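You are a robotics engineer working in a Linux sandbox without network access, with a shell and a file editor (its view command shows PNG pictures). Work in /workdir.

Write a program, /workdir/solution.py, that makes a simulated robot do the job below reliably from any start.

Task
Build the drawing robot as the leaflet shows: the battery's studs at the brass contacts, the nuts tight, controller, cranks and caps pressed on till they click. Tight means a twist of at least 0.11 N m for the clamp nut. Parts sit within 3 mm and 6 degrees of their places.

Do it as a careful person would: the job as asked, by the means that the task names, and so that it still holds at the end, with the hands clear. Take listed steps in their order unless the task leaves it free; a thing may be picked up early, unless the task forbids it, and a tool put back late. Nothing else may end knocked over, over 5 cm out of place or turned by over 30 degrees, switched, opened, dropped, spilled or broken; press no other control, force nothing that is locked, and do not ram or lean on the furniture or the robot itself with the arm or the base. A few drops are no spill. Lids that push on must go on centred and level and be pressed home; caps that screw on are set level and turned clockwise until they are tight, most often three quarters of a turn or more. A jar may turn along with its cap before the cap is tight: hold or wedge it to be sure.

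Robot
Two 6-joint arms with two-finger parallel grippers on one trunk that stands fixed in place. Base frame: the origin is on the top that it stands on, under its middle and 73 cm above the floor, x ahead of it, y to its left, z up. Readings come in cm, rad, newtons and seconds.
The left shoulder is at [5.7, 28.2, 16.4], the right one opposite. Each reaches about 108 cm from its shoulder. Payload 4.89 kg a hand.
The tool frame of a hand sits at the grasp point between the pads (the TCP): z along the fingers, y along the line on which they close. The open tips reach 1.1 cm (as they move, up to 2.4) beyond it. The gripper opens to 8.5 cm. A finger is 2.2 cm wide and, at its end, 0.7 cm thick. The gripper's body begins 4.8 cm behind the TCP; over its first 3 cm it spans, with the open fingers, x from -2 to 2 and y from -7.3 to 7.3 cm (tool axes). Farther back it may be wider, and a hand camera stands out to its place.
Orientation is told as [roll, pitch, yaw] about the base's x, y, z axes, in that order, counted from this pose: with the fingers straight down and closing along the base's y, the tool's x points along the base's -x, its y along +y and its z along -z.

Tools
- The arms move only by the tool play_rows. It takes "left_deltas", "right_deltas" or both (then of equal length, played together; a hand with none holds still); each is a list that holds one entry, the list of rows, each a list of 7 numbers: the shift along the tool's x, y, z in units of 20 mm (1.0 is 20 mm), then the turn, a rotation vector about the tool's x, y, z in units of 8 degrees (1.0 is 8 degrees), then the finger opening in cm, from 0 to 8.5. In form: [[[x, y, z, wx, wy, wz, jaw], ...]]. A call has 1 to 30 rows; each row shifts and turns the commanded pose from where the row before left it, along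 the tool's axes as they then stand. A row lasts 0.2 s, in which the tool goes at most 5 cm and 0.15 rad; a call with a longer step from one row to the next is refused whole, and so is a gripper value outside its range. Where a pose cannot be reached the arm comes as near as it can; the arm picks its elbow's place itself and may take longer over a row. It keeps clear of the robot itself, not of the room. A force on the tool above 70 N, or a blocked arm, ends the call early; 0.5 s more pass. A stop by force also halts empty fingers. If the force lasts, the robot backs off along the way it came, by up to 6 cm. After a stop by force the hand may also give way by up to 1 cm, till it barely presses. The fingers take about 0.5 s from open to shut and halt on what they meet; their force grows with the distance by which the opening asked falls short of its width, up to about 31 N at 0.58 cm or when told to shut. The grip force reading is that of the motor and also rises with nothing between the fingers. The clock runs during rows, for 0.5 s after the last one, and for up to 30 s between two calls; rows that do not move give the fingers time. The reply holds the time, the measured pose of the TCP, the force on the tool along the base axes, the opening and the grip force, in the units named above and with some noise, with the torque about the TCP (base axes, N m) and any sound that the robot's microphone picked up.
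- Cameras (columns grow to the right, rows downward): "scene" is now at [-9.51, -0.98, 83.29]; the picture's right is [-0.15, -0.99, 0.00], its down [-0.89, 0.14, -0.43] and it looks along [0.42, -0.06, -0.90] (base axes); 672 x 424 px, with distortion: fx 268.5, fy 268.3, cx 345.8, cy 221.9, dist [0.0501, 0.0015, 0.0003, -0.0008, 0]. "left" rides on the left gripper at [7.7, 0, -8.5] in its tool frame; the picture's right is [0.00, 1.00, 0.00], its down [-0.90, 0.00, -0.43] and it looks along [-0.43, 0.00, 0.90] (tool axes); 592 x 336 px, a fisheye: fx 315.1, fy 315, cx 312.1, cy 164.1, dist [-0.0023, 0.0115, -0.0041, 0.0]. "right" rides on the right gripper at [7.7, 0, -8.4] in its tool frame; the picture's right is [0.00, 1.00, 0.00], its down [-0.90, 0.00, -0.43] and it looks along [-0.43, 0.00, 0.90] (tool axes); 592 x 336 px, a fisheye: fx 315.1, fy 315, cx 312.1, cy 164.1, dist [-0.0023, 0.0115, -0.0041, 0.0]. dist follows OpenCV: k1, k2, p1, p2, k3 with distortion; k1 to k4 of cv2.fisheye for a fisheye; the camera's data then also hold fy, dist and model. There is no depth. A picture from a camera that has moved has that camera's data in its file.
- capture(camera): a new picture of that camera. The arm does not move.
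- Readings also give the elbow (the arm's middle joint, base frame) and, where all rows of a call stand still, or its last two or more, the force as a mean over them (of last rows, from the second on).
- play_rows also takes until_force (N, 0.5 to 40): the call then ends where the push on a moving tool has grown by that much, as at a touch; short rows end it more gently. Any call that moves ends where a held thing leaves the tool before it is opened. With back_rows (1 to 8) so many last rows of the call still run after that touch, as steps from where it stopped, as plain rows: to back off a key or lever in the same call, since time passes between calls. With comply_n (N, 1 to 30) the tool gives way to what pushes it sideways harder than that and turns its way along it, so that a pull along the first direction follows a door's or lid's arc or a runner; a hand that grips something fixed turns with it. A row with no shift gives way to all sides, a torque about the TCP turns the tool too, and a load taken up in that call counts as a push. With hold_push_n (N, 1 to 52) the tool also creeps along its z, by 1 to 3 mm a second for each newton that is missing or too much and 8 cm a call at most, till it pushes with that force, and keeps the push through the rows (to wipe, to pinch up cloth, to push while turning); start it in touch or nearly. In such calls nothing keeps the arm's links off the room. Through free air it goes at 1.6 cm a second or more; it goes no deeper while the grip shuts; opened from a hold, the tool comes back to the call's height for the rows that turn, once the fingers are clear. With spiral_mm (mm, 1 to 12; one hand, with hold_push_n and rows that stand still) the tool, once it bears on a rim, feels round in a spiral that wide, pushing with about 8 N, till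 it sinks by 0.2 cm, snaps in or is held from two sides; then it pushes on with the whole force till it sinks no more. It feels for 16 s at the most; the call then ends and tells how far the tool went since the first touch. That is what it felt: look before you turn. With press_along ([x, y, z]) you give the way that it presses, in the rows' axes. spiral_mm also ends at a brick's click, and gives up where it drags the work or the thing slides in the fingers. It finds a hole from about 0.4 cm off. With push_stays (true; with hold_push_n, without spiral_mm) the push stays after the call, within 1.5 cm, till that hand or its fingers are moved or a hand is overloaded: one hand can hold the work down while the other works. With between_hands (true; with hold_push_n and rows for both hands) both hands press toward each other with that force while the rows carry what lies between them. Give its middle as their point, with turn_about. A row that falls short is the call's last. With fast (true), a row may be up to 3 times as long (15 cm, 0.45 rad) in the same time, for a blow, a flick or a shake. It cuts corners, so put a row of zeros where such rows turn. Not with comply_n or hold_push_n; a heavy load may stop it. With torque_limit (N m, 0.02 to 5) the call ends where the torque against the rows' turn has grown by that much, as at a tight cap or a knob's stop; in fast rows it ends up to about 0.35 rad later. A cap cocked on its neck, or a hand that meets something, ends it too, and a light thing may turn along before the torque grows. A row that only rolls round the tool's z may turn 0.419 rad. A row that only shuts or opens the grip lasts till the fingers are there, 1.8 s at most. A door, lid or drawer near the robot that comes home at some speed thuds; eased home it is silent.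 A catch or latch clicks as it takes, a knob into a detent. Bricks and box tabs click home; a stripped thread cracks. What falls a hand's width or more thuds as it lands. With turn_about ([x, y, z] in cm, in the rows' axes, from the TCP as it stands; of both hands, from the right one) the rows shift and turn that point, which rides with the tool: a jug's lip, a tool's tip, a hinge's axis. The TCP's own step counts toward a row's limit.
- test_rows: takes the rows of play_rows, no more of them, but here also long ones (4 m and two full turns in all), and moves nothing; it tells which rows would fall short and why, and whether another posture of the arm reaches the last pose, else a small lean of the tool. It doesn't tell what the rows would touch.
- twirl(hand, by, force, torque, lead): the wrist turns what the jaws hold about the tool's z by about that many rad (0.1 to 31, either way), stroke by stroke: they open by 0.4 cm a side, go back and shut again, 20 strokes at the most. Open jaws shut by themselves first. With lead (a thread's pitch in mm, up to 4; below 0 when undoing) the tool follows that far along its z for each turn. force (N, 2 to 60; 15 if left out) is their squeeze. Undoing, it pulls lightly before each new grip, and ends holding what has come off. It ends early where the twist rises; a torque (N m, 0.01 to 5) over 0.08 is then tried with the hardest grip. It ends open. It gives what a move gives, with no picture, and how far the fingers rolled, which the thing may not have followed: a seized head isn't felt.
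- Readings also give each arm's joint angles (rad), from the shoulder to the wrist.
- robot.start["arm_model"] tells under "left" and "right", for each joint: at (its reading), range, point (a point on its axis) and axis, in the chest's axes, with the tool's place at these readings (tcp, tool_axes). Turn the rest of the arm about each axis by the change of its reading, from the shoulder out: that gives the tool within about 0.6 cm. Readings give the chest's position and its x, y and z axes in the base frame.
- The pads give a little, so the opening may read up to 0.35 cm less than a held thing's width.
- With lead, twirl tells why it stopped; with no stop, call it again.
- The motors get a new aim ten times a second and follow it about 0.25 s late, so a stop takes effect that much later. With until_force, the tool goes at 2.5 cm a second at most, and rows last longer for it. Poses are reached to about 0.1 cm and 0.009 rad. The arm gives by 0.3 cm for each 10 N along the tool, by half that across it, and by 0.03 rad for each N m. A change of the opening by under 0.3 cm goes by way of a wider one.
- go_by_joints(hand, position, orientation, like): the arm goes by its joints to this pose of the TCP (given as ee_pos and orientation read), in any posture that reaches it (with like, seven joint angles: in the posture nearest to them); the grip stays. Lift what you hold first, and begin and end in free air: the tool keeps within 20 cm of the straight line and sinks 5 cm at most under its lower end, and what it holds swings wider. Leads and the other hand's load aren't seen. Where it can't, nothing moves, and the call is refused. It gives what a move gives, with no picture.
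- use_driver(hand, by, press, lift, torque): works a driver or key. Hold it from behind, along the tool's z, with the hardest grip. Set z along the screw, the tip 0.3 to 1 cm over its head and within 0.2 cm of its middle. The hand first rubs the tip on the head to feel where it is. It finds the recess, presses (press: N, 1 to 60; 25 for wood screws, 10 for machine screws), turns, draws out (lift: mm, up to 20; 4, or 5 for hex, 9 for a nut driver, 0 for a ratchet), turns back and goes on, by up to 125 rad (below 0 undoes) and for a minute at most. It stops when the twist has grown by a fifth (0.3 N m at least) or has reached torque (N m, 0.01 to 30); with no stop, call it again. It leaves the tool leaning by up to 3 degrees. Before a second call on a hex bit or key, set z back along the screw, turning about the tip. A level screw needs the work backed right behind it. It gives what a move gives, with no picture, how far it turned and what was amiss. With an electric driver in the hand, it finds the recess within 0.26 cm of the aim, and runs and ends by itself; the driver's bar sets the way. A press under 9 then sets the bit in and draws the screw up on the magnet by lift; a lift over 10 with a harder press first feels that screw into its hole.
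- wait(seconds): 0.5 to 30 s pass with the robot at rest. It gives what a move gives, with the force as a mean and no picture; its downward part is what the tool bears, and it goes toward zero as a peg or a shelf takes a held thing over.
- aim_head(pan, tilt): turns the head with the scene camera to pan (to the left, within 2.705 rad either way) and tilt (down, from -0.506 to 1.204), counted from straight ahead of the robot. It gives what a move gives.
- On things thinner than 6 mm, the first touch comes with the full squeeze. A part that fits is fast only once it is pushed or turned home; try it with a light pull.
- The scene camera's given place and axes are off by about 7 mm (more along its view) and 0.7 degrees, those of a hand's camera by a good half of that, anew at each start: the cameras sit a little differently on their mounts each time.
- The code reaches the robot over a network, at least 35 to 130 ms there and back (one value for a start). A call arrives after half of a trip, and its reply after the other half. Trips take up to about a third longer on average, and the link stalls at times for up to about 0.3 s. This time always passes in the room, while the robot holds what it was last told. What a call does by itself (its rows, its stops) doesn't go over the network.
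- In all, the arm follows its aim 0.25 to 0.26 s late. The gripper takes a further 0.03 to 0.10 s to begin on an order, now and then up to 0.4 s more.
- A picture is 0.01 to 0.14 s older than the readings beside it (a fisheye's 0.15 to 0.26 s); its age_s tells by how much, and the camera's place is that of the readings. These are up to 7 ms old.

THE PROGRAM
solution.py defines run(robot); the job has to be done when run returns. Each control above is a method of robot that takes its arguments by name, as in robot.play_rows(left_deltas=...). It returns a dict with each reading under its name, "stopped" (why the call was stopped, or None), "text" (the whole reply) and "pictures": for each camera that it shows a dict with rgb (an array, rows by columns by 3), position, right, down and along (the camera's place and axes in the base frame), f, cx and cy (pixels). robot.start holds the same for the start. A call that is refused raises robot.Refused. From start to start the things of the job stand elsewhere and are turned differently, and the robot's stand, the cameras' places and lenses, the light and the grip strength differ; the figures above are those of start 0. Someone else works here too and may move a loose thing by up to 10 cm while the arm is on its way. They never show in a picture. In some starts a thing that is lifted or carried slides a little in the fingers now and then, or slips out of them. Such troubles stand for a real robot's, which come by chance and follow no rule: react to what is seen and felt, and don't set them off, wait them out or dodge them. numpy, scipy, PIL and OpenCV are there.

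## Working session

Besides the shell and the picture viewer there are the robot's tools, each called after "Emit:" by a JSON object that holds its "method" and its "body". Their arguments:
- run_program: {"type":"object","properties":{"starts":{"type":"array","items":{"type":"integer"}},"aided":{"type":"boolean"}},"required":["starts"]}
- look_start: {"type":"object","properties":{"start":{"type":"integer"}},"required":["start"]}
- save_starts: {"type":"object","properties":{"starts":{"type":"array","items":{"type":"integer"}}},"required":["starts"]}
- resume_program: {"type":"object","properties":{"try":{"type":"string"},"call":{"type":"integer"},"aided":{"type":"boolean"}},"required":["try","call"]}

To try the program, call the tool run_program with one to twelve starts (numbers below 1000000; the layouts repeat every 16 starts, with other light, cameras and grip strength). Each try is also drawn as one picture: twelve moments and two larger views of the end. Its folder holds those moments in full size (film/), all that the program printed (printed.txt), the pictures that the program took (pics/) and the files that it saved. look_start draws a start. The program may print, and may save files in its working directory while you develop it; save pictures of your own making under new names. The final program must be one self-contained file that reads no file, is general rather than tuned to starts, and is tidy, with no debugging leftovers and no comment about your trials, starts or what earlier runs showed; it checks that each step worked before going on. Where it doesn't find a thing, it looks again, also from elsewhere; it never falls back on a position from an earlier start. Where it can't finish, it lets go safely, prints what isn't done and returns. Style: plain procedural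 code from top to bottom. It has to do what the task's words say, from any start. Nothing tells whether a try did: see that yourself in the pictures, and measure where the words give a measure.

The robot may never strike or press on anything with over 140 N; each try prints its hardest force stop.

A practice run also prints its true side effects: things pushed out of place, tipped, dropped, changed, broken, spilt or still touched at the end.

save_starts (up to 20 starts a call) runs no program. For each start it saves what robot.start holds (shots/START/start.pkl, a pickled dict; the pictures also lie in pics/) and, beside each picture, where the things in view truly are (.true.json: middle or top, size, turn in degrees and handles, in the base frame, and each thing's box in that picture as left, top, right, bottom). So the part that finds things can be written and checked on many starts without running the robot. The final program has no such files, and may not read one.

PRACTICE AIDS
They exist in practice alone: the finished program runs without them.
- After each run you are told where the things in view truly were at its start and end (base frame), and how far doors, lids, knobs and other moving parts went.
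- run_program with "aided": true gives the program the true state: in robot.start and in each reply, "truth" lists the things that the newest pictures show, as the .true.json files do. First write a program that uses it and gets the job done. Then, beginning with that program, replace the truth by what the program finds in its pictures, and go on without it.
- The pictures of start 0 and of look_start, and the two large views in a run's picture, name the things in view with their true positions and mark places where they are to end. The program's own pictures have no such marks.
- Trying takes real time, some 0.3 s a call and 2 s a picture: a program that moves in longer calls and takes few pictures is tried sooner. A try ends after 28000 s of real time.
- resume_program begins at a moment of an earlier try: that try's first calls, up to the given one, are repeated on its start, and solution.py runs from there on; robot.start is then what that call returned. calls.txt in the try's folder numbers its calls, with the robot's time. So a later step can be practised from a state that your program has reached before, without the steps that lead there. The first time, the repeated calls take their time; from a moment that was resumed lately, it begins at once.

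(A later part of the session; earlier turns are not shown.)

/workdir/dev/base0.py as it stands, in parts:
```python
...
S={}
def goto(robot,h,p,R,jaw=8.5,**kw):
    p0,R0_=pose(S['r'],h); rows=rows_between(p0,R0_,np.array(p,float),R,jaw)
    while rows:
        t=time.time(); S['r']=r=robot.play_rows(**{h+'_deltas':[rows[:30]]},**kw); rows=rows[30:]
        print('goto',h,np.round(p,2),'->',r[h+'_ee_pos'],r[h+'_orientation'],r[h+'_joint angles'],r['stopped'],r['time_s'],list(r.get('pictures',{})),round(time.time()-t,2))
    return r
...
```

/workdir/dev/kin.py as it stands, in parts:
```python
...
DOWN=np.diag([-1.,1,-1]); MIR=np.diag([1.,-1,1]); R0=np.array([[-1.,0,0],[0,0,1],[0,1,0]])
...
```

```bash
cd /workdir; ls runs; cat runs/005*/printed.txt; ls runs/005*/pics
```

```text
002_start1
004_start3
005_start3
goto left [30.  28.2 58. ] -> [33.93, 27.41, 46.08] [0.007, -0.93, -0.007] [0.131, -0.909, 0.0, 2.222, 2.238, 1.677, 0.075] stopped in row 7 (left hand): the arm was blocked (hand on something outside); the commanded pose is now the measured one 2.7 [] 2.71
goto right [17.18 18.16 24.23] -> [17.23, 18.25, 24.31] [-0.002, -0.538, 2.355] [0.956, 0.166, 0.0, 1.777, 2.047, 1.042, -1.37] None 6.8 [] 4.67
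4.485001564025879 ['stopped', 'text', 'taken', 'pictures']
goto right [24.25 25.23 24.23] -> [24.37, 25.37, 24.39] [0.007, -0.544, 2.358] [0.925, 0.382, 0.0, 1.485, 1.943, 1.03, -1.414] None 8.1 [] 1.38
2.1065900325775146 ['stopped', 'text', 'taken', 'pictures']
goto right [31.32 32.3  24.23] -> [25.49, 26.5, 24.29] [0.004, -0.546, 2.358] [0.922, 0.415, 0.0, 1.442, 1.934, 1.03, -1.415] None 9.0 [] 0.91
1.7882206439971924 ['stopped', 'text', 'taken', 'pictures']
goto right [37.69 38.67 24.23] -> [25.48, 26.48, 24.3] [0.004, -0.546, 2.358] [0.922, 0.415, 0.0, 1.443, 1.936, 1.03, -1.415] None 9.8 [] 0.9
1.9588603973388672 ['stopped', 'text', 'taken', 'pictures']
goto right [40.6  35.75 18.  ] -> [25.48, 26.48, 24.3] [0.004, -0.546, 2.358] [0.922, 0.415, 0.0, 1.442, 1.936, 1.03, -1.415] None 10.7 [] 0.89
1.8687832355499268 ['stopped', 'text', 'taken', 'pictures']
goto right [34.24 29.38 18.  ] -> [34.18, 29.57, 17.98] [0.004, -0.546, 2.353] [0.852, 0.616, 0.0, 1.286, 1.941, 1.026, -1.491] None 11.9 [] 1.56
2.6087636947631836 ['stopped', 'text', 'taken', 'pictures']
goto right [27.17 22.31 18.  ] -> [27.18, 22.22, 18.11] [-0.012, -0.541, 2.356] [0.86, 0.391, 0.0, 1.641, 2.091, 1.033, -1.475] None 13.2 [] 1.51
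1.811189889907837 ['stopped', 'text', 'taken', 'pictures']
goto right [20.1  15.24 18.  ] -> [20.29, 15.14, 17.94] [0.0, -0.541, 2.356] [0.873, 0.192, 0.0, 1.911, 2.155, 1.031, -1.471] None 14.4 [] 1.76
1.980799674987793 ['stopped', 'text', 'taken', 'pictures']
goto right [22.43 12.91 13.02] -> [22.27, 12.97, 12.99] [0.004, -0.543, 2.358] [0.813, 0.237, 0.0, 1.995, 2.244, 1.028, -1.543] None 15.5 [] 1.35
1.9611449241638184 ['stopped', 'text', 'taken', 'pictures']
goto right [29.5  19.98 13.02] -> [29.57, 19.91, 12.98] [0.009, -0.539, 2.358] [0.806, 0.436, 0.0, 1.707, 2.145, 1.031, -1.553] None 16.7 [] 1.53
1.774374008178711 ['stopped', 'text', 'taken', 'pictures']
goto right [36.57 27.05 13.02] -> [36.57, 27.11, 13.1] [0.0, -0.547, 2.353] [0.803, 0.639, 0.0, 1.377, 2.028, 1.025, -1.546] None 17.9 [] 1.3
2.3360064029693604 ['stopped', 'text', 'taken', 'pictures']
goto right [42.94 33.41 13.02] -> [42.78, 33.4, 13.08] [-0.005, -0.541, 2.358] [0.805, 0.846, 0.0, 1.005, 1.869, 1.03, -1.548] None 19.0 [] 1.27
1.9360246658325195 ['stopped', 'text', 'taken', 'pictures']
taken {'position': array([50.46, 25.64, 16.43]), 'right': array([-0.7088, -0.7054, -0.0076]), 'down': array([-0.3945,  0.3874,  0.8332]), 'along': array([-0.5848,  0.5935, -0.5529]), 'f': 315.1, 'cx': 312.1, 'cy': 164.1, 'fy': 315.0, 'dist': array([-0.0023,  0.0115, -0.0041,  0.    ]), 'model': 'fisheye', 'age_s': 0.187}
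000_left.json
000_left.png
000_right.json
000_right.png
000_scene.json
000_scene.png
004_right.json
004_right.png
006_right.json
006_right.png
008_right.json
008_right.png
010_right.json
010_right.png
012_right.json
012_right.png
015_right.json
015_right.png
017_right.json
017_right.png
019_right.json
019_right.png
021_right.json
021_right.png
023_right.json
023_right.png
026_right.json
026_right.png
028_right.json
028_right.png
```

```bash
cd /workdir/dev && cat > t4.py <<'EOF'
from cam import *
import glob
from kin import rz
from scipy.optimize import least_squares
fs=sorted(glob.glob('/workdir/runs/005_start3/pics/0*_right.png'))[1:]
ims=[cv2.imread(f)[::-1,::-1] for f in fs]
cv2.imwrite('/tmp/a.png',np.vstack([np.hstack(ims[i*3:i*3+3]) for i in range(4)]))
EOF
python3 t4.py
```

```text
(no output)
```

View /tmp/a.png

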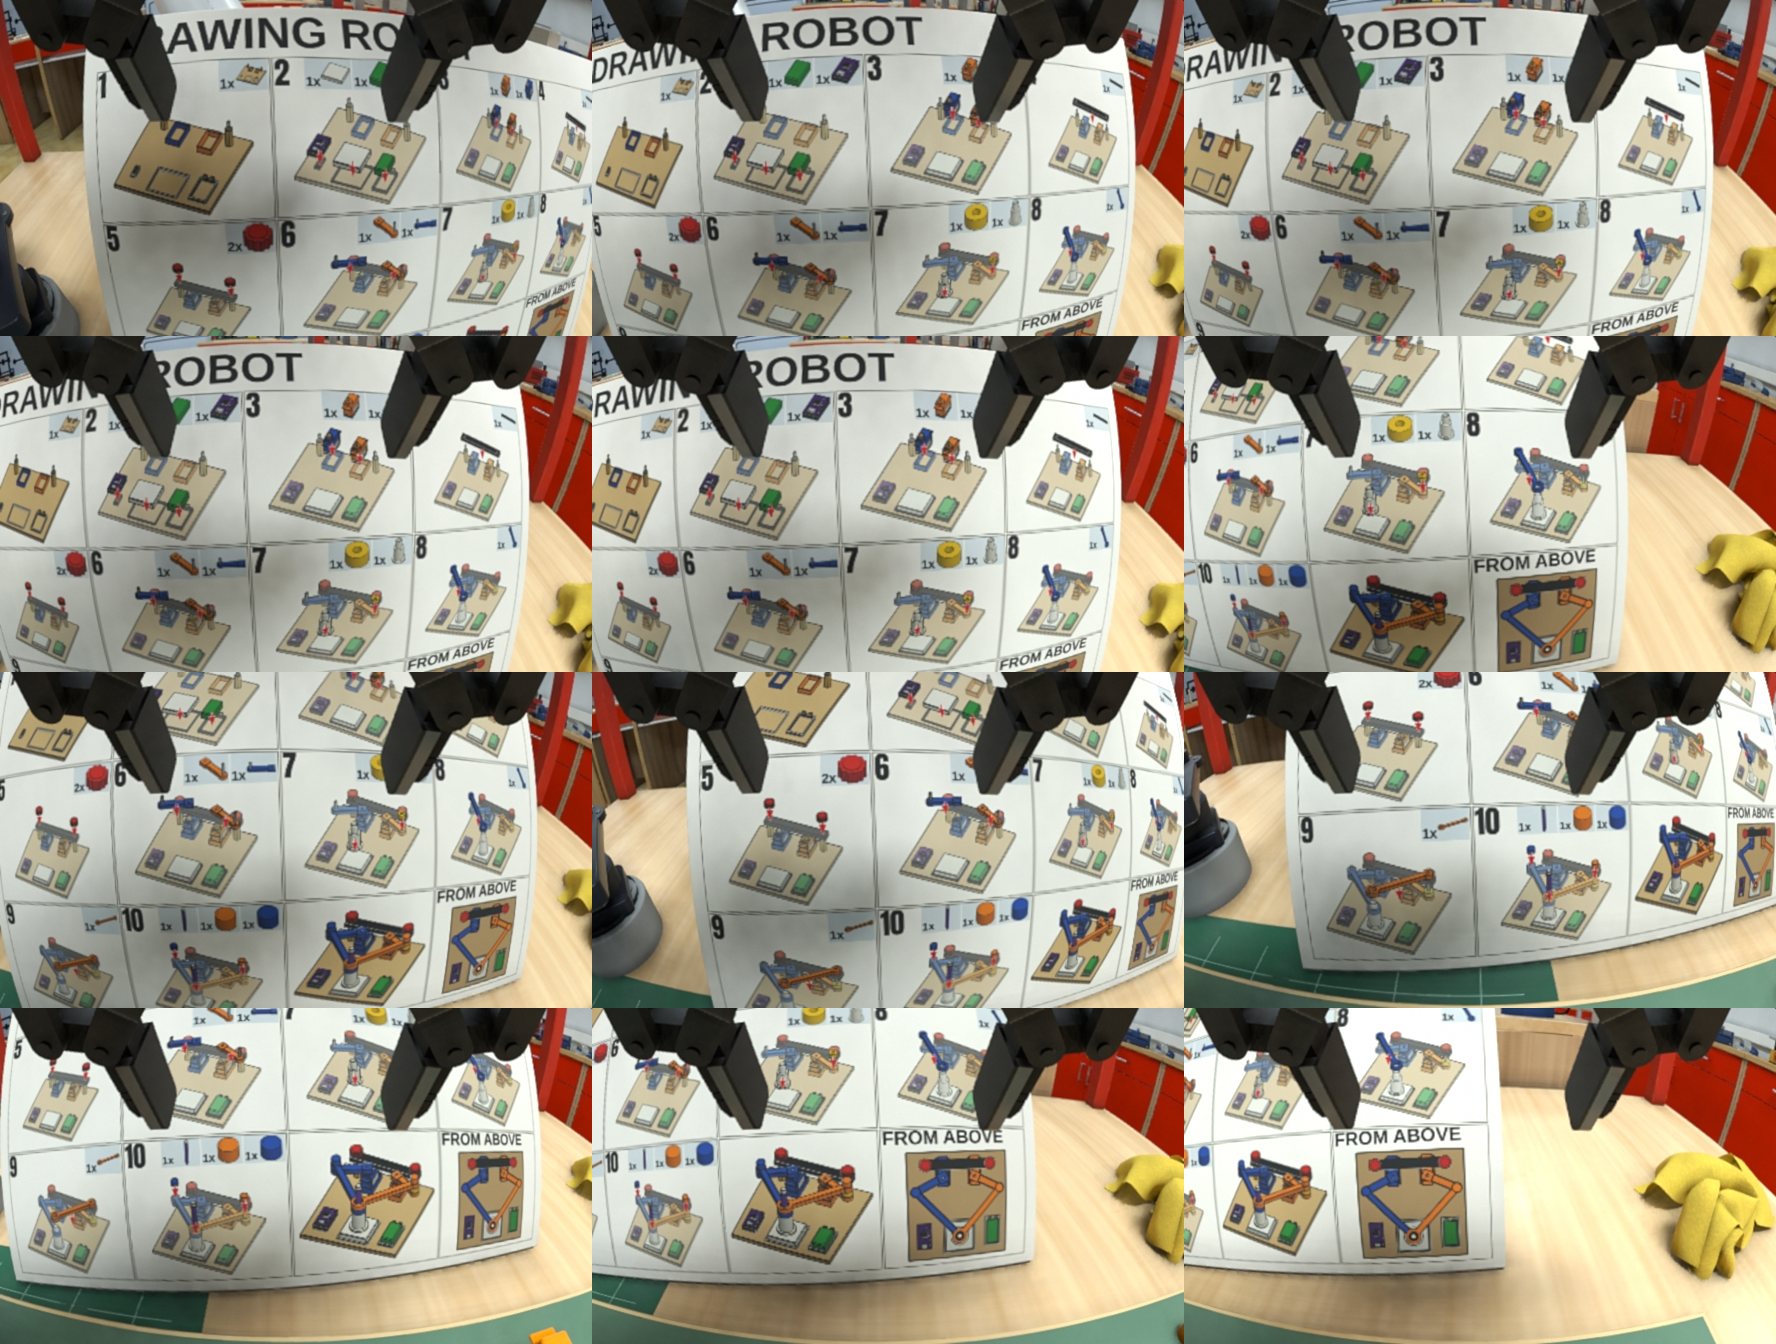

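```bash
cd /workdir/dev && cat > t4.py <<'EOF'
from cam import *
import glob
fs=sorted(glob.glob('/workdir/runs/005_start3/pics/0*_right.png'))[1:]
ims=[cv2.imread(f)[::-1,::-1] for f in fs]
def c(i,x,y,w=170,h=150): return cv2.resize(ims[i][y:y+h,x:x+w],None,fx=4,fy=4,interpolation=cv2.INTER_LANCZOS4)
cv2.imwrite('/tmp/a.png',np.vstack([np.hstack([c(11,145,115),c(10,130,125)]),np.hstack([c(0,275,65),c(1,275,65)])]))
cv2.imwrite('/tmp/b.png',np.vstack([np.hstack([c(6,115,85),c(5,125,85)]),np.hstack([c(5,280,85),c(9,130,135)])]))
EOF
python3 t4.py
```

```text
(no output)
```

View /tmp/a.png

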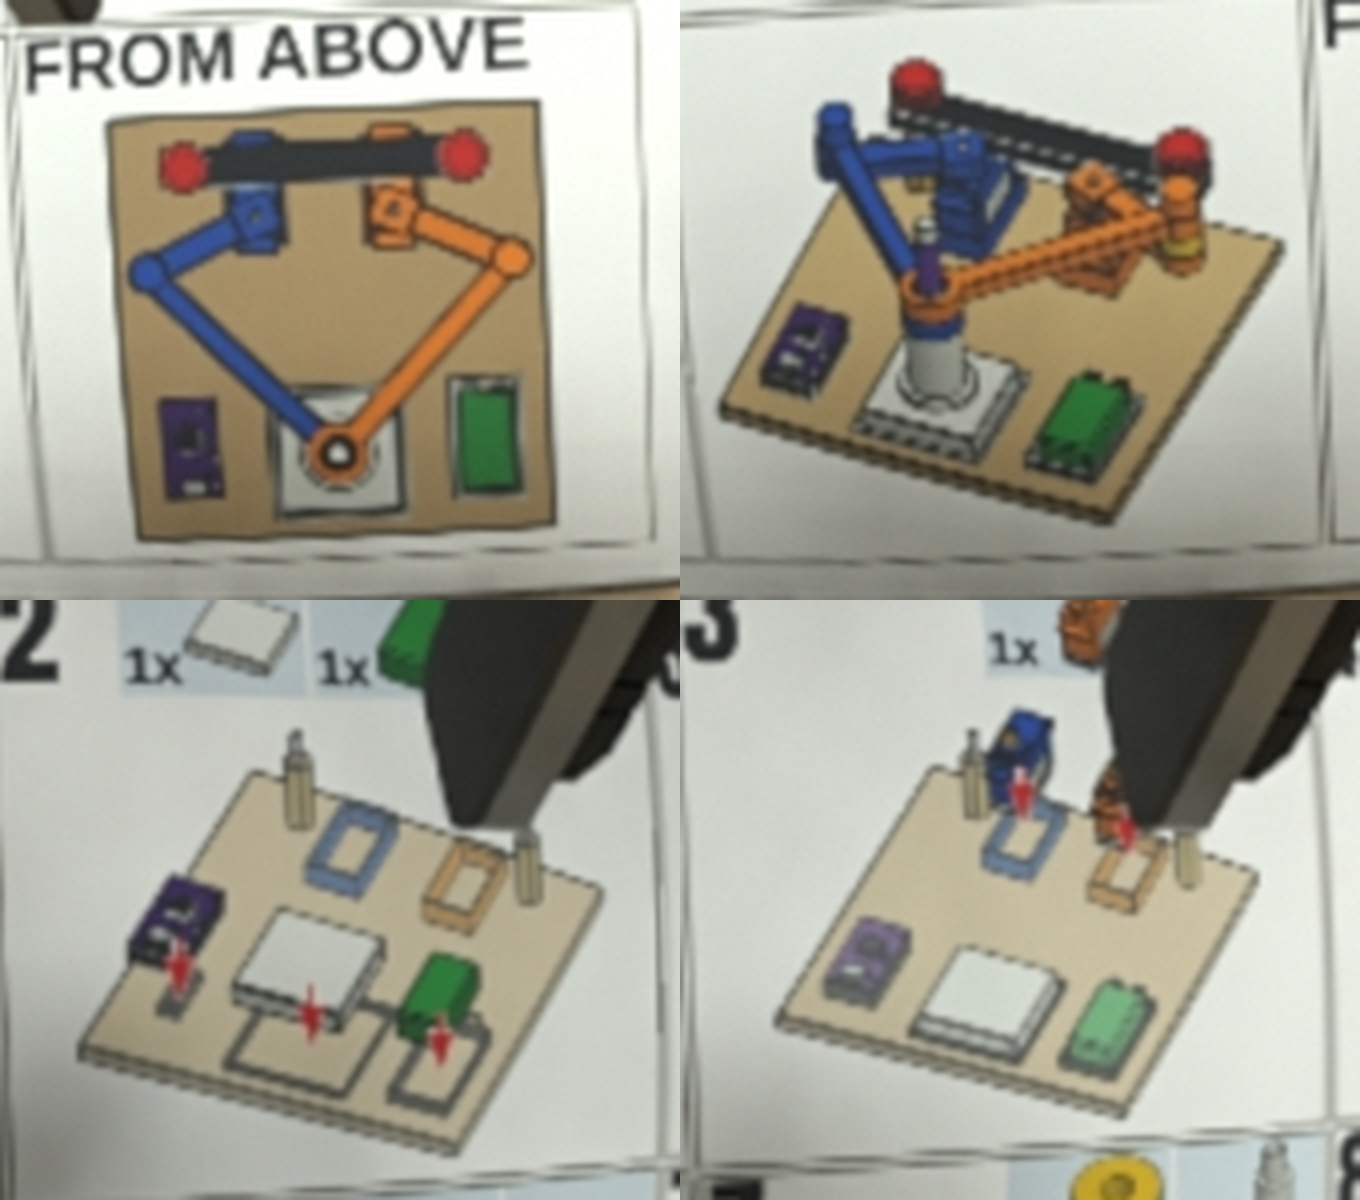

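View /tmp/b.png

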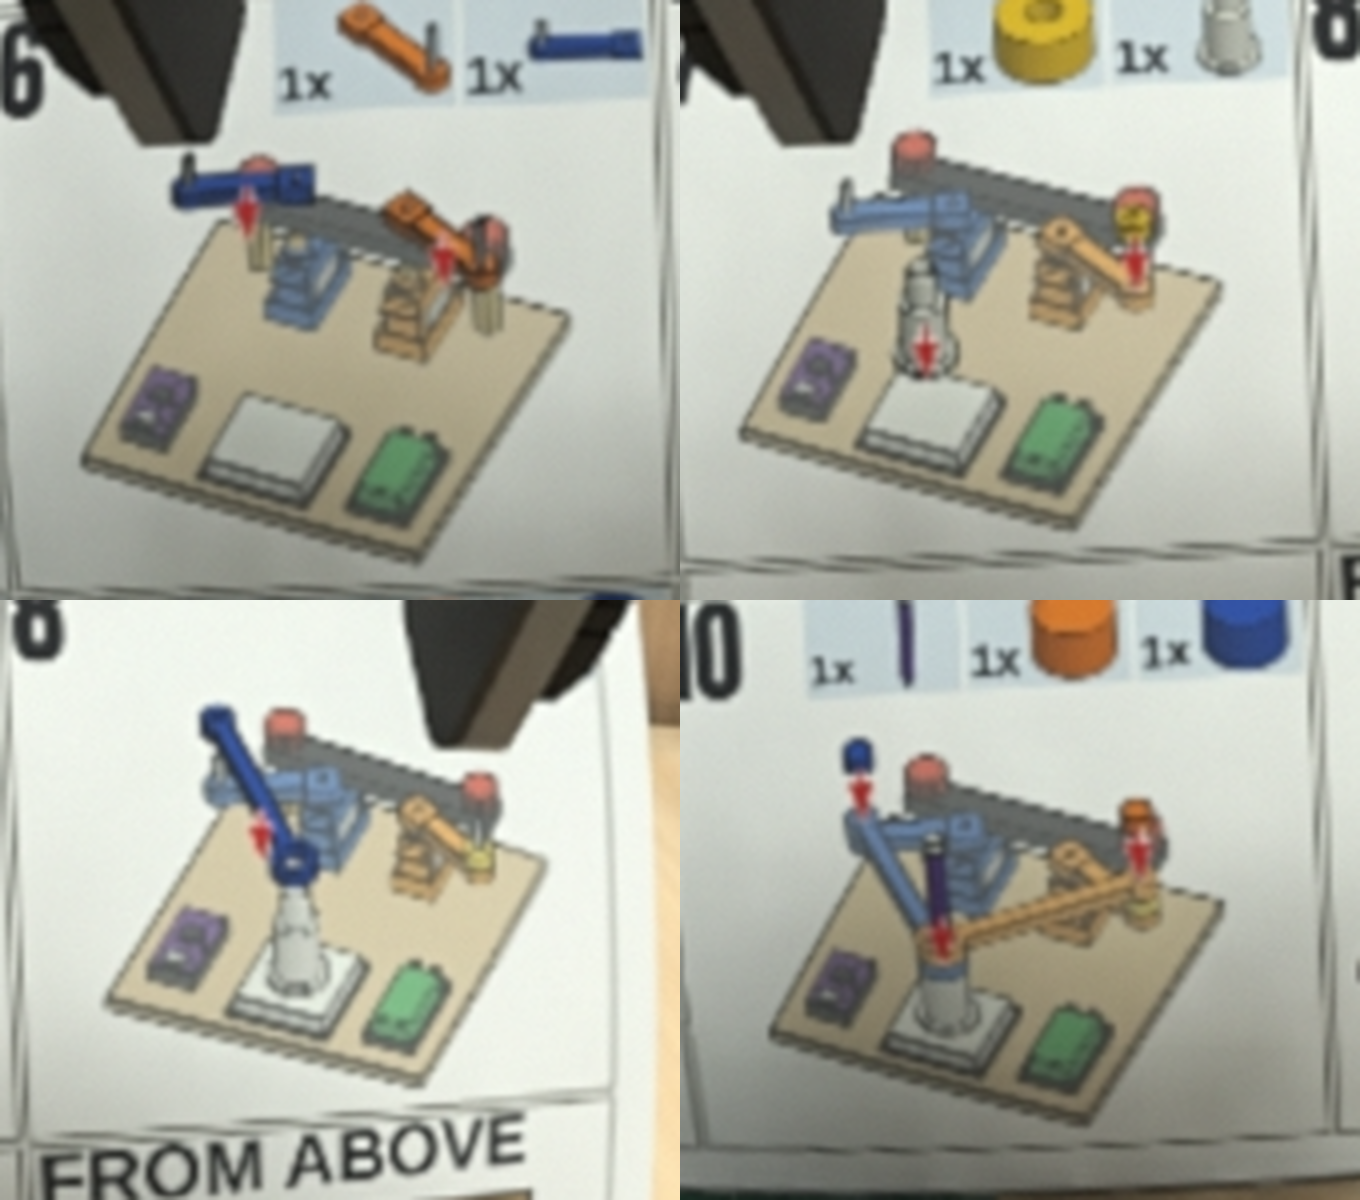

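```bash
cd /workdir/dev && cat > e2.py <<'EOF'
def run(robot):
    S['r']=robot.start
    left=robot.start['left_ee_pos'][0]<45
    h='right' if left else 'left'; sg=1 if left else -1
    for pan,tilt in [(0.7,1.1),(0.8,0.5),(1.6,0.6),(2.4,0.6),(0.0,0.3),(1.2,0.0),(-1.2,0.8)]:
        t=time.time();r=robot.aim_head(pan=sg*pan,tilt=tilt); print(time.time()-t,r['time_s'],list(r.get('pictures',{})))
        if not r.get('pictures'): robot.capture(camera='scene')
    r=goto(robot,h,[45,-15*sg,20],DOWN)
    print(r['text'])
    for k in range(4):
        r=robot.wait(seconds=0.5); print(r['time_s'],r[h+'_ee_pos'],r[h+'_orientation'],r[h+'_contact_force'])
    for k in range(2):
      for sgn in (1,-1):
        rows=[[sgn*2.2,0,0,0,0,0,8.5]]*3 if k==0 else [[sgn*a,0,0,0,0,0,8.5] for a in (1.0,2.0,2.0,1.1,0.4,0.1)]
        r=robot.play_rows(**{h+'_deltas':[rows]}); print('move',r['time_s'],r[h+'_ee_pos'],r[h+'_orientation'],r[h+'_contact_force'])
        for j in range(2):
            r=robot.play_rows(**{h+'_deltas':[[[0,0,0,0,0,0,8.5]]]}); print('  zero',r['time_s'],r[h+'_ee_pos'],r[h+'_orientation'],r[h+'_contact_force'])
    for j in range(4):
        r=robot.play_rows(**{h+'_deltas':[[[0.01,0,0,0,0,0,8.5]]]}); print('  tiny',r['time_s'],r[h+'_ee_pos'],r[h+'_orientation'],r[h+'_contact_force'])
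    print(robot.test_rows(**{h+'_deltas':[[[-40,0,0,0,0,0,8.5]]]}))
    for jaw in (6,4,2,0):
        r=robot.play_rows(**{h+'_deltas':[[[0,0,0,0,0,0,jaw]]]}); print('  jaw',r['time_s'],r[h+'_opening'],r[h+'_grip_force'])
        robot.capture(camera=h)
EOF
cat kin.py base0.py e2.py > ../solution.py
```

```text
(no output)
```

Emit:
{"method": "run_program", "body": {"starts": [0,1,3]}}

```text
start 0: the program ran to its end; ended at 37 s after 44 calls; force stops 0; side effects: pressed on project bench with the arm or base; picture: runs/006_start0/film.png
truly, at the start (base frame, cm): blue servo middle [14.8, -7.1, 3.3], turned 45.0 degrees; blue link middle [4.9, -22.6, 1.4], turned -45.0 degrees; orange servo middle [38.2, 16.3, 3.3], turned 45.0 degrees; orange link middle [53.7, 26.2, 1.4], turned -45.0 degrees; servo bar middle [23.0, -31.5, 1.4], turned 45.0 degrees; elbow spacer middle [53.7, 16.3, 1.4], turned 45.0 degrees; drawing tile middle [52.3, 3.5, 1.5], turned 45.0 degrees; pen carriage middle [58.0, 10.6, 3.9], turned 45.0 degrees; plotter pen middle [62.9, 15.6, 5.6], turned 45.0 degrees; block battery middle [17.0, -26.9, 1.8], turned 135.0 degrees; plotter controller middle [27.2, -20.2, 1.7], turned 45.0 degrees; clamp nut middle [6.7, -13.1, 1.6], turned 45.0 degrees; clamp nut middle [44.2, 24.4, 1.6], turned 45.0 degrees; blue crank middle [19.6, -14.4, 2.3], turned 45.0 degrees; orange crank middle [45.5, 11.5, 2.8], turned 45.0 degrees; blue elbow cap middle [10.3, -18.7, 1.6], turned 45.0 degrees
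truly, at the end (base frame, cm): blue servo middle [14.8, -7.1, 3.3], turned 45.0 degrees; blue link middle [4.9, -22.6, 1.4], turned -45.0 degrees; orange servo middle [38.2, 16.3, 3.3], turned 45.0 degrees; orange link middle [53.7, 26.2, 1.4], turned -45.0 degrees; servo bar middle [23.0, -31.5, 1.4], turned 45.0 degrees; elbow spacer middle [53.7, 16.3, 1.4], turned 45.0 degrees; drawing tile middle [52.3, 3.5, 1.5], turned 45.0 degrees; pen carriage middle [58.0, 10.6, 3.9], turned 45.0 degrees; plotter pen middle [62.9, 15.6, 5.6], turned 45.0 degrees; block battery middle [17.0, -26.9, 1.8], turned 135.0 degrees; plotter controller middle [27.2, -20.2, 1.7], turned 45.0 degrees; clamp nut middle [6.7, -13.1, 1.6], turned 45.0 degrees; clamp nut middle [44.2, 24.4, 1.6], turned 45.0 degrees; blue crank middle [19.6, -14.4, 2.3], turned 45.0 degrees; orange crank middle [45.5, 11.5, 2.8], turned 45.0 degrees; blue elbow cap middle [10.3, -18.7, 1.6], turned 45.0 degrees
ft_opening: 8.52
left_grip_force: 0.1
left_joint angles: [0.019, -0.668, 0.0, 2.419, 2.251, 1.58, 0.016]
left_elbow: [-20.47, 41.59, 49.69]
right_ee_pos: [44.94, -14.97, 19.98]
right_orientation: [-0.002, -0.004, 0.0]
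right_contact_force: [-0.7, 0.1, -0.3]
right_wrist_torque: [0.0, 0.0, 0.0]
right_opening: 8.52
right_grip_force: 0.1
right_joint angles: [0.321, -0.021, 0.0, 1.977, 1.958, 1.573, 0.321]
right_elbow: [4.86, -41.54, 58.85]
right joints allow a turn about the tool's z of: [2.618, -3.316]
chest position: [0.01, 0.01, 16.4]
chest axes: [[1.0, 0.0, 0.0], [0.0, 1.0, 0.0], [0.0, 0.0, 1.0]]
head pan, tilt: [-1.201, 0.799]
hardest press of base, trunk or arm so far: 281 N
stops so far: 2
14.5 [44.96, -14.98, 19.98] [0.0, 0.0, 0.0] [0.1, 0.6, -1.0]
15.6 [44.96, -14.98, 19.98] [0.0, 0.0, 0.0] [0.8, -0.3, 0.5]
16.6 [44.96, -14.98, 19.98] [0.0, 0.0, 0.0] [-0.5, -0.5, -0.2]
17.7 [44.96, -14.98, 19.98] [0.0, 0.0, 0.0] [0.3, 0.4, -1.1]
move 18.8 [31.73, -15.1, 20.26] [0.0, -0.007, 0.0] [-0.2, -0.3, -0.1]
  zero 19.6 [31.77, -15.1, 20.24] [0.0, 0.0, 0.0] [0.1, -0.4, 0.8]
  zero 20.3 [31.78, -15.1, 20.24] [0.0, 0.0, 0.0] [0.4, 0.4, 0.0]
move 21.5 [45.15, -15.18, 19.86] [0.0, 0.005, 0.0] [-0.9, 1.2, -0.4]
  zero 22.2 [45.1, -15.17, 19.88] [0.0, 0.0, 0.0] [-0.6, -0.2, 0.0]
  zero 23.0 [45.08, -15.19, 19.87] [0.0, 0.0, 0.0] [-0.7, -0.7, 0.5]
move 24.8 [31.86, -15.02, 19.94] [0.0, -0.002, 0.0] [-0.5, 0.1, 0.4]
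  zero 25.5 [31.88, -15.03, 19.94] [0.0, 0.0, 0.0] [0.2, 0.4, 0.2]
  zero 26.3 [31.87, -15.03, 19.94] [0.0, 0.0, 0.0] [-0.5, 0.0, 1.0]
move 28.1 [44.96, -15.01, 19.95] [0.0, 0.0, 0.0] [0.1, -1.1, 0.4]
  zero 28.8 [44.94, -15.01, 19.95] [0.0, 0.0, 0.0] [-0.4, -1.2, -0.1]
  zero 29.6 [44.94, -15.01, 19.95] [0.0, 0.0, 0.0] [-0.1, -0.8, -0.5]
  tiny 30.3 [44.94, -15.01, 19.95] [0.0, 0.0, 0.0] [0.9, -0.1, -0.1]
  tiny 31.1 [44.94, -15.01, 19.95] [0.0, 0.0, 0.0] [0.3, 0.1, 0.2]
  tiny 31.8 [44.94, -15.01, 19.95] [0.0, 0.0, 0.0] [-0.3, 0.2, 0.2]
  tiny 32.6 [44.94, -15.01, 19.95] [0.0, 0.0, 0.0] [-0.2, 0.2, 0.2]
{'stopped': None, 'text': 'right hand would fall short: row 1 (row 1: joint 3 at its end (1 is at the shoulder); short by 35.2 cm and 0.0 rad; no clear posture reaches the last pose from here)', 'right hand would fall short': 'row 1 (row 1: joint 3 at its end (1 is at the shoulder); short by 35.2 cm and 0.0 rad; no clear posture reaches the last pose from here)', 'pictures': {}}
  jaw 33.6 5.98 0.0
  jaw 34.6 4.01 0.0
  jaw 35.8 2.01 0.0
  jaw 36.8 0.0 23.2

start 1: the program ran to its end; ended at 38 s after 44 calls; force stops 0; side effects: pressed on project bench with the arm or base; picture: runs/006_start1/film.png
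truly, at the start (base frame, cm): blue servo middle [42.4, -20.5, 3.3], turned 135.0 degrees; blue link middle [58.0, -30.4, 1.4], turned 45.0 degrees; orange servo middle [19.1, 2.8, 3.3], turned 135.0 degrees; orange link middle [9.2, 18.4, 1.4], turned 45.0 degrees; servo bar middle [66.8, -12.4, 1.4], turned 135.0 degrees; elbow spacer middle [19.1, 18.4, 1.4], turned 135.0 degrees; drawing tile middle [31.8, 17.0, 1.5], turned 135.0 degrees; pen carriage middle [24.7, 22.6, 3.9], turned 135.0 degrees; plotter pen middle [19.8, 27.6, 5.6], turned 135.0 degrees; block battery middle [62.2, -18.4, 1.8], turned -135.0 degrees; plotter controller middle [55.5, -8.1, 1.7], turned 135.0 degrees; clamp nut middle [48.4, -28.6, 1.6], turned 135.0 degrees; clamp nut middle [11.0, 8.8, 1.6], turned 135.0 degrees; blue crank middle [49.8, -15.8, 2.3], turned 135.0 degrees; orange crank middle [23.8, 10.2, 2.8], turned 135.0 degrees; blue elbow cap middle [54.1, -25.1, 1.6], turned 135.0 degrees
truly, at the end (base frame, cm): blue servo middle [42.4, -20.5, 3.3], turned 135.0 degrees; blue link middle [58.0, -30.4, 1.4], turned 45.0 degrees; orange servo middle [19.1, 2.8, 3.3], turned 135.0 degrees; orange link middle [9.2, 18.4, 1.4], turned 45.0 degrees; servo bar middle [66.8, -12.4, 1.4], turned 135.0 degrees; elbow spacer middle [19.1, 18.4, 1.4], turned 135.0 degrees; drawing tile middle [31.8, 17.0, 1.5], turned 135.0 degrees; pen carriage middle [24.7, 22.6, 3.9], turned 135.0 degrees; plotter pen middle [19.8, 27.6, 5.6], turned 135.0 degrees; block battery middle [62.2, -18.4, 1.8], turned -135.0 degrees; plotter controller middle [55.5, -8.1, 1.7], turned 135.0 degrees; clamp nut middle [48.4, -28.6, 1.6], turned 135.0 degrees; blue crank middle [49.8, -15.8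, 2.3], turned 135.0 degrees; orange crank middle [23.8, 10.2, 2.8], turned 135.0 degrees; blue elbow cap middle [54.1, -25.1, 1.6], turned 135.0 degrees; orange elbow cap middle [14.5, 14.5, 1.6], turned 135.0 degrees
orque: [-0.01, 0.02, 0.0]
left_opening: 8.51
left_grip_force: 0.0
left_joint angles: [0.321, -0.024, 0.0, 1.983, 1.96, 1.571, 0.323]
left_elbow: [4.69, 41.45, 58.54]
right_ee_pos: [38.39, -28.24, 27.28]
right_orientation: [0.0, -0.503, 0.0]
right_contact_force: [-0.6, -0.5, 0.1]
right_wrist_torque: [-0.02, 0.0, -0.01]
right_opening: 8.51
right_grip_force: 0.1
right_joint angles: [0.017, -0.675, 0.0, 2.396, 2.224, 1.58, 0.016]
right_elbow: [-20.7, -41.92, 49.69]
left joints allow a turn about the tool's z of: [3.316, -2.618]
chest position: [0.01, 0.02, 16.41]
chest axes: [[1.0, 0.0, 0.0], [0.0, 1.0, 0.0], [0.0, 0.0, 1.0]]
head pan, tilt: [1.201, 0.799]
hardest press of base, trunk or arm so far: 275 N
stops so far: 2
14.9 [44.77, 14.96, 19.91] [0.0, 0.0, 0.0] [-1.3, -0.3, 0.1]
15.9 [44.77, 14.96, 19.91] [0.0, 0.0, 0.0] [0.6, 1.0, 0.6]
17.0 [44.77, 14.96, 19.91] [0.0, 0.0, 0.0] [1.0, -0.4, 0.2]
18.1 [44.77, 14.96, 19.91] [0.0, 0.0, 0.0] [-0.6, -0.2, 0.4]
move 19.3 [31.87, 14.95, 19.97] [0.0, -0.005, 0.0] [-0.4, 0.2, 0.5]
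  zero 20.1 [31.95, 14.93, 19.97] [0.0, 0.0, 0.0] [0.1, 0.1, -0.4]
  zero 20.9 [31.95, 14.93, 19.98] [0.0, 0.0, 0.0] [-0.4, 0.1, -0.4]
move 22.2 [45.21, 15.07, 20.1] [0.0, 0.002, 0.0] [0.2, 0.3, 0.2]
  zero 23.0 [45.18, 15.07, 20.11] [0.0, 0.0, 0.0] [-0.6, -0.3, -0.9]
  zero 23.8 [45.18, 15.07, 20.11] [0.0, 0.0, 0.0] [-0.4, 0.0, -0.2]
move 25.6 [31.78, 15.02, 20.11] [0.0, -0.002, 0.0] [-0.5, 0.7, -0.8]
  zero 26.3 [31.8, 15.02, 20.1] [0.0, 0.0, 0.0] [0.4, 0.8, 1.0]
  zero 27.1 [31.79, 15.02, 20.1] [0.0, 0.0, 0.0] [-0.7, 0.6, -0.1]
move 28.9 [44.84, 14.88, 20.09] [0.0, 0.002, 0.0] [-0.2, 0.1, 0.0]
  zero 29.7 [44.83, 14.88, 20.1] [0.0, 0.0, 0.0] [0.3, -0.5, 0.6]
  zero 30.5 [44.83, 14.88, 20.1] [0.0, 0.0, 0.0] [0.3, -0.1, -0.9]
  tiny 31.3 [44.83, 14.88, 20.1] [0.0, 0.0, 0.0] [-0.3, 0.7, 0.7]
  tiny 32.1 [44.83, 14.88, 20.1] [0.0, 0.0, 0.0] [0.4, 0.1, 0.1]
  tiny 32.9 [44.87, 14.99, 19.98] [0.0, 0.0, 0.0] [-0.5, -0.3, 1.1]
  tiny 33.6 [44.86, 14.99, 19.98] [0.0, 0.0, 0.0] [0.4, 0.5, -0.3]
{'stopped': None, 'text': 'left hand would fall short: row 1 (row 1: joint 3 at its end (1 is at the shoulder); short by 35.2 cm and 0.0 rad; no clear posture reaches the last pose from here)', 'left hand would fall short': 'row 1 (row 1: joint 3 at its end (1 is at the shoulder); short by 35.2 cm and 0.0 rad; no clear posture reaches the last pose from here)', 'pictures': {}}
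  jaw 34.7 6.06 0.1
  jaw 35.8 4.04 0.1
  jaw 36.9 2.03 0.2
  jaw 37.9 0.01 28.2

start 3: the program ran to its end; ended at 38 s after 44 calls; force stops 0; side effects: pressed on project bench with the arm or base; picture: runs/006_start3/film.png
truly, at the start (base frame, cm): blue servo middle [21.9, 0.0, 3.3], turned 45.0 degrees; blue link middle [12.0, -15.5, 1.4], turned -45.0 degrees; orange servo middle [45.3, 23.3, 3.3], turned 45.0 degrees; orange link middle [60.8, 33.3, 1.4], turned -45.0 degrees; servo bar middle [30.1, -24.4, 1.4], turned 45.0 degrees; elbow spacer middle [60.8, 23.3, 1.4], turned 45.0 degrees; drawing tile middle [59.4, 10.6, 1.5], turned 45.0 degrees; pen carriage middle [65.1, 17.7, 3.9], turned 45.0 degrees; plotter pen middle [70.0, 22.6, 5.6], turned 45.0 degrees; block battery middle [24.0, -19.8, 1.8], turned 135.0 degrees; plotter controller middle [34.3, -13.1, 1.7], turned 45.0 degrees; clamp nut middle [13.8, -6.0, 1.6], turned 45.0 degrees; clamp nut middle [51.3, 31.5, 1.6], turned 45.0 degrees; blue crank middle [26.6, -7.3, 2.3], turned 45.0 degrees; orange crank middle [52.6, 18.6, 2.8], turned 45.0 degrees; blue elbow cap middle [17.3, -11.7, 1.6], turned 45.0 degrees
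truly, at the end (base frame, cm): blue servo middle [21.9, 0.0, 3.3], turned 45.0 degrees; blue link middle [12.0, -15.5, 1.4], turned -45.0 degrees; orange servo middle [45.3, 23.3, 3.3], turned 45.0 degrees; orange link middle [60.8, 33.3, 1.4], turned -45.0 degrees; servo bar middle [30.1, -24.4, 1.4], turned 45.0 degrees; elbow spacer middle [60.8, 23.3, 1.4], turned 45.0 degrees; drawing tile middle [59.4, 10.6, 1.5], turned 45.0 degrees; pen carriage middle [65.1, 17.7, 3.9], turned 45.0 degrees; plotter pen middle [70.0, 22.6, 5.6], turned 45.0 degrees; block battery middle [24.0, -19.8, 1.8], turned 135.0 degrees; plotter controller middle [34.3, -13.1, 1.7], turned 45.0 degrees; clamp nut middle [13.8, -6.0, 1.6], turned 45.0 degrees; clamp nut middle [51.3, 31.5, 1.6], turned 45.0 degrees; blue crank middle [26.6, -7.3, 2.3], turned 45.0 degrees; orange crank middle [52.6, 18.6, 2.8], turned 45.0 degrees; blue elbow cap middle [17.3, -11.7, 1.6], turned 45.0 degrees
_force: 0.0
left_joint angles: [0.017, -0.674, 0.0, 2.396, 2.225, 1.58, 0.016]
left_elbow: [-20.19, 42.0, 49.65]
right_ee_pos: [44.92, -15.01, 20.05]
right_orientation: [0.004, -0.002, 0.0]
right_contact_force: [-0.3, 0.2, 0.6]
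right_wrist_torque: [0.01, -0.02, 0.02]
right_opening: 8.52
right_grip_force: 0.0
right_joint angles: [0.318, -0.024, 0.0, 1.977, 1.958, 1.569, 0.318]
right_elbow: [4.68, -41.6, 58.92]
right joints allow a turn about the tool's z of: [2.618, -3.316]
chest position: [0.01, -0.01, 16.41]
chest axes: [[1.0, 0.0, 0.0], [0.0, 1.0, 0.0], [0.0, 0.0, 1.0]]
head pan, tilt: [-1.199, 0.801]
hardest press of base, trunk or arm so far: 259 N
stops so far: 2
14.6 [44.95, -14.98, 20.05] [0.0, 0.0, 0.0] [-1.2, 0.5, -1.3]
15.7 [44.95, -14.98, 20.06] [0.002, 0.0, 0.0] [-0.3, 0.7, 0.2]
16.8 [44.95, -14.98, 20.06] [0.002, 0.0, 0.0] [0.5, 0.5, 0.0]
17.8 [44.95, -14.98, 20.06] [0.002, 0.0, 0.0] [-0.5, -0.1, -0.5]
move 19.2 [31.88, -15.06, 19.83] [0.002, -0.002, 0.0] [-0.9, 0.0, -0.2]
  zero 19.9 [31.88, -15.05, 19.83] [0.002, 0.0, 0.0] [0.4, 0.5, 0.0]
  zero 20.7 [31.88, -15.05, 19.83] [0.002, 0.0, 0.0] [0.8, 0.7, 0.1]
move 21.9 [45.2, -15.22, 19.78] [0.0, 0.005, 0.0] [0.0, -0.1, -0.1]
  zero 22.7 [45.12, -15.2, 19.79] [0.002, 0.0, 0.0] [0.2, 0.6, 1.0]
  zero 23.5 [45.11, -15.2, 19.79] [0.002, 0.0, 0.0] [0.4, 0.5, -0.3]
move 25.2 [31.91, -15.02, 19.98] [0.002, 0.0, 0.0] [-0.1, -0.8, -0.1]
  zero 26.0 [31.91, -15.02, 19.98] [0.002, 0.0, 0.0] [0.1, 0.0, 0.3]
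  zero 26.8 [31.91, -15.02, 19.98] [0.002, 0.0, 0.0] [0.6, 1.5, 0.0]
move 28.6 [45.07, -15.09, 20.02] [0.002, 0.0, 0.0] [0.3, 0.5, -0.7]
  zero 29.3 [45.05, -15.08, 20.01] [0.002, 0.0, 0.0] [-0.1, 0.5, 0.2]
  zero 30.1 [45.05, -15.08, 20.01] [0.002, 0.0, 0.0] [0.1, -0.5, -0.1]
  tiny 30.9 [45.05, -15.08, 20.01] [0.002, 0.0, 0.0] [0.0, -0.1, 0.5]
  tiny 31.6 [45.05, -15.08, 20.0] [0.002, 0.0, 0.0] [0.2, 0.8, -0.4]
  tiny 32.4 [44.91, -15.03, 19.99] [0.0, 0.0, 0.0] [-0.1, -0.5, 0.4]
  tiny 33.2 [44.91, -15.04, 19.98] [0.002, 0.0, 0.0] [-0.5, 0.1, 0.6]
{'stopped': None, 'text': 'right hand would fall short: row 1 (row 1: joint 3 at its end (1 is at the shoulder); short by 35.2 cm and 0.0 rad; no clear posture reaches the last pose from here)', 'right hand would fall short': 'row 1 (row 1: joint 3 at its end (1 is at the shoulder); short by 35.2 cm and 0.0 rad; no clear posture reaches the last pose from here)', 'pictures': {}}
  jaw 34.2 5.99 0.2
  jaw 35.3 4.02 0.0
  jaw 36.4 2.0 0.1
  jaw 37.5 0.0 30.4
```

```bash
cd /workdir; ls runs; cat runs/006_start0/printed.txt; ls runs/006_start0/pics
```

```text
002_start1
004_start3
005_start3
006_start0
006_start1
006_start3
1.3618533611297607 1.6 []
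1.3289806842803955 3.1 []
1.4630253314971924 4.8 []
1.3020381927490234 6.4 []
1.3859789371490479 8.1 []
0.997647762298584 9.1 []
2.2209384441375732 12.1 []
goto right [ 45 -15  20] -> [44.94, -14.97, 19.98] [-0.002, -0.004, 0.0] [0.321, -0.021, 0.0, 1.977, 1.958, 1.573, 0.321] None 13.5 [] 1.26
time_s: 13.5
left_ee_pos: [38.39, 28.19, 26.33]
left_orientation: [0.0, -0.502, 0.0]
left_contact_force: [0.3, -0.2, 0.0]
left_wrist_torque: [0.0, -0.04, 0.02]
left_opening: 8.52
left_grip_force: 0.1
left_joint angles: [0.019, -0.668, 0.0, 2.419, 2.251, 1.58, 0.016]
left_elbow: [-20.47, 41.59, 49.69]
right_ee_pos: [44.94, -14.97, 19.98]
right_orientation: [-0.002, -0.004, 0.0]
right_contact_force: [-0.7, 0.1, -0.3]
right_wrist_torque: [0.0, 0.0, 0.0]
right_opening: 8.52
right_grip_force: 0.1
right_joint angles: [0.321, -0.021, 0.0, 1.977, 1.958, 1.573, 0.321]
right_elbow: [4.86, -41.54, 58.85]
right joints allow a turn about the tool's z of: [2.618, -3.316]
chest position: [0.01, 0.01, 16.4]
chest axes: [[1.0, 0.0, 0.0], [0.0, 1.0, 0.0], [0.0, 0.0, 1.0]]
head pan, tilt: [-1.201, 0.799]
hardest press of base, trunk or arm so far: 281 N
stops so far: 2
14.5 [44.96, -14.98, 19.98] [0.0, 0.0, 0.0] [0.1, 0.6, -1.0]
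15.6 [44.96, -14.98, 19.98] [0.0, 0.0, 0.0] [0.8, -0.3, 0.5]
16.6 [44.96, -14.98, 19.98] [0.0, 0.0, 0.0] [-0.5, -0.5, -0.2]
17.7 [44.96, -14.98, 19.98] [0.0, 0.0, 0.0] [0.3, 0.4, -1.1]
move 18.8 [31.73, -15.1, 20.26] [0.0, -0.007, 0.0] [-0.2, -0.3, -0.1]
  zero 19.6 [31.77, -15.1, 20.24] [0.0, 0.0, 0.0] [0.1, -0.4, 0.8]
  zero 20.3 [31.78, -15.1, 20.24] [0.0, 0.0, 0.0] [0.4, 0.4, 0.0]
move 21.5 [45.15, -15.18, 19.86] [0.0, 0.005, 0.0] [-0.9, 1.2, -0.4]
  zero 22.2 [45.1, -15.17, 19.88] [0.0, 0.0, 0.0] [-0.6, -0.2, 0.0]
  zero 23.0 [45.08, -15.19, 19.87] [0.0, 0.0, 0.0] [-0.7, -0.7, 0.5]
move 24.8 [31.86, -15.02, 19.94] [0.0, -0.002, 0.0] [-0.5, 0.1, 0.4]
  zero 25.5 [31.88, -15.03, 19.94] [0.0, 0.0, 0.0] [0.2, 0.4, 0.2]
  zero 26.3 [31.87, -15.03, 19.94] [0.0, 0.0, 0.0] [-0.5, 0.0, 1.0]
move 28.1 [44.96, -15.01, 19.95] [0.0, 0.0, 0.0] [0.1, -1.1, 0.4]
  zero 28.8 [44.94, -15.01, 19.95] [0.0, 0.0, 0.0] [-0.4, -1.2, -0.1]
  zero 29.6 [44.94, -15.01, 19.95] [0.0, 0.0, 0.0] [-0.1, -0.8, -0.5]
  tiny 30.3 [44.94, -15.01, 19.95] [0.0, 0.0, 0.0] [0.9, -0.1, -0.1]
  tiny 31.1 [44.94, -15.01, 19.95] [0.0, 0.0, 0.0] [0.3, 0.1, 0.2]
  tiny 31.8 [44.94, -15.01, 19.95] [0.0, 0.0, 0.0] [-0.3, 0.2, 0.2]
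  tiny 32.6 [44.94, -15.01, 19.95] [0.0, 0.0, 0.0] [-0.2, 0.2, 0.2]
{'stopped': None, 'text': 'right hand would fall short: row 1 (row 1: joint 3 at its end (1 is at the shoulder); short by 35.2 cm and 0.0 rad; no clear posture reaches the last pose from here)', 'right hand would fall short': 'row 1 (row 1: joint 3 at its end (1 is at the shoulder); short by 35.2 cm and 0.0 rad; no clear posture reaches the last pose from here)', 'pictures': {}}
  jaw 33.6 5.98 0.0
  jaw 34.6 4.01 0.0
  jaw 35.8 2.01 0.0
  jaw 36.8 0.0 23.2
000_left.json
000_left.png
000_right.json
000_right.png
000_scene.json
000_scene.png
002_scene.json
002_scene.png
004_scene.json
004_scene.png
006_scene.json
006_scene.png
008_scene.json
008_scene.png
010_scene.json
010_scene.png
012_scene.json
012_scene.png
014_scene.json
014_scene.png
042_right.json
042_right.png
044_right.json
044_right.png
046_right.json
046_right.png
048_right.json
048_right.png
```

```bash
cd /workdir/dev && python3 -c "
import cv2,numpy as np,json
ims=[cv2.imread(f'/workdir/runs/006_start0/pics/{i:03d}_scene.png') for i in (2,4,6,8,10,12)]
for i in (2,4,6,8,10,12,14): 
    j=json.load(open(f'/workdir/runs/006_start0/pics/{i:03d}_scene.json'));print(j['position'],j['along'],np.arctan2(j['along'][1],j['along'][0]),np.arcsin(-j['along'][2]))
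cv2.imwrite('/tmp/a.png',np.vstack([np.hstack(ims[i*2:i*2+2]) for i in range(3)]))
ims=[cv2.imread(f'/workdir/runs/006_start3/pics/{i:03d}_scene.png') for i in (2,4,10,12)]+[cv2.imread(f'/workdir/runs/006_start1/pics/{i:03d}_scene.png') for i in (4,12)]
cv2.imwrite('/tmp/b.png',np.vstack([np.hstack(ims[i*2:i*2+2]) for i in range(3)]))
"; cat ../runs/006_start0/calls.txt | head -16
```

```text
[-10.79, 4.39, 83.46] [0.3477, 0.2929, -0.8907] 0.7000611200032387 1.098882697916864
[-8.99, 7.19, 88.58] [0.61, 0.6261, -0.4857] 0.7984222631120412 0.5071637899627056
[-16.28, 9.75, 87.65] [-0.0244, 0.8249, -0.5648] 1.600367047579005 0.6001908761588435
[-23.17, 6.59, 87.65] [-0.6078, 0.5576, -0.5654] 2.3992432168734323 0.6009181291629212
[-16.41, 10.05, 88.56] [-0.0358, 0.8729, -0.4865] 1.6117860711582064 0.5080792232288337
[-16.66, 9.92, 88.18] [-0.0568, 0.8526, -0.5195] 1.637317782697364 0.5462656887935855
[-12.82, -8.17, 85.87] [0.2527, -0.65, -0.7167] -1.2000089811398016 0.7990587528179275
1 1.6 s aim_head
2 1.7 s capture
3 3.1 s aim_head
4 3.2 s capture
5 4.8 s aim_head
6 4.8 s capture
7 6.4 s aim_head
8 6.4 s capture
9 8.1 s aim_head
10 8.1 s capture
11 9.1 s aim_head
12 9.1 s capture
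13 12.1 s aim_head
14 12.1 s capture
15 13.5 s play_rows
16 14.5 s wait
```

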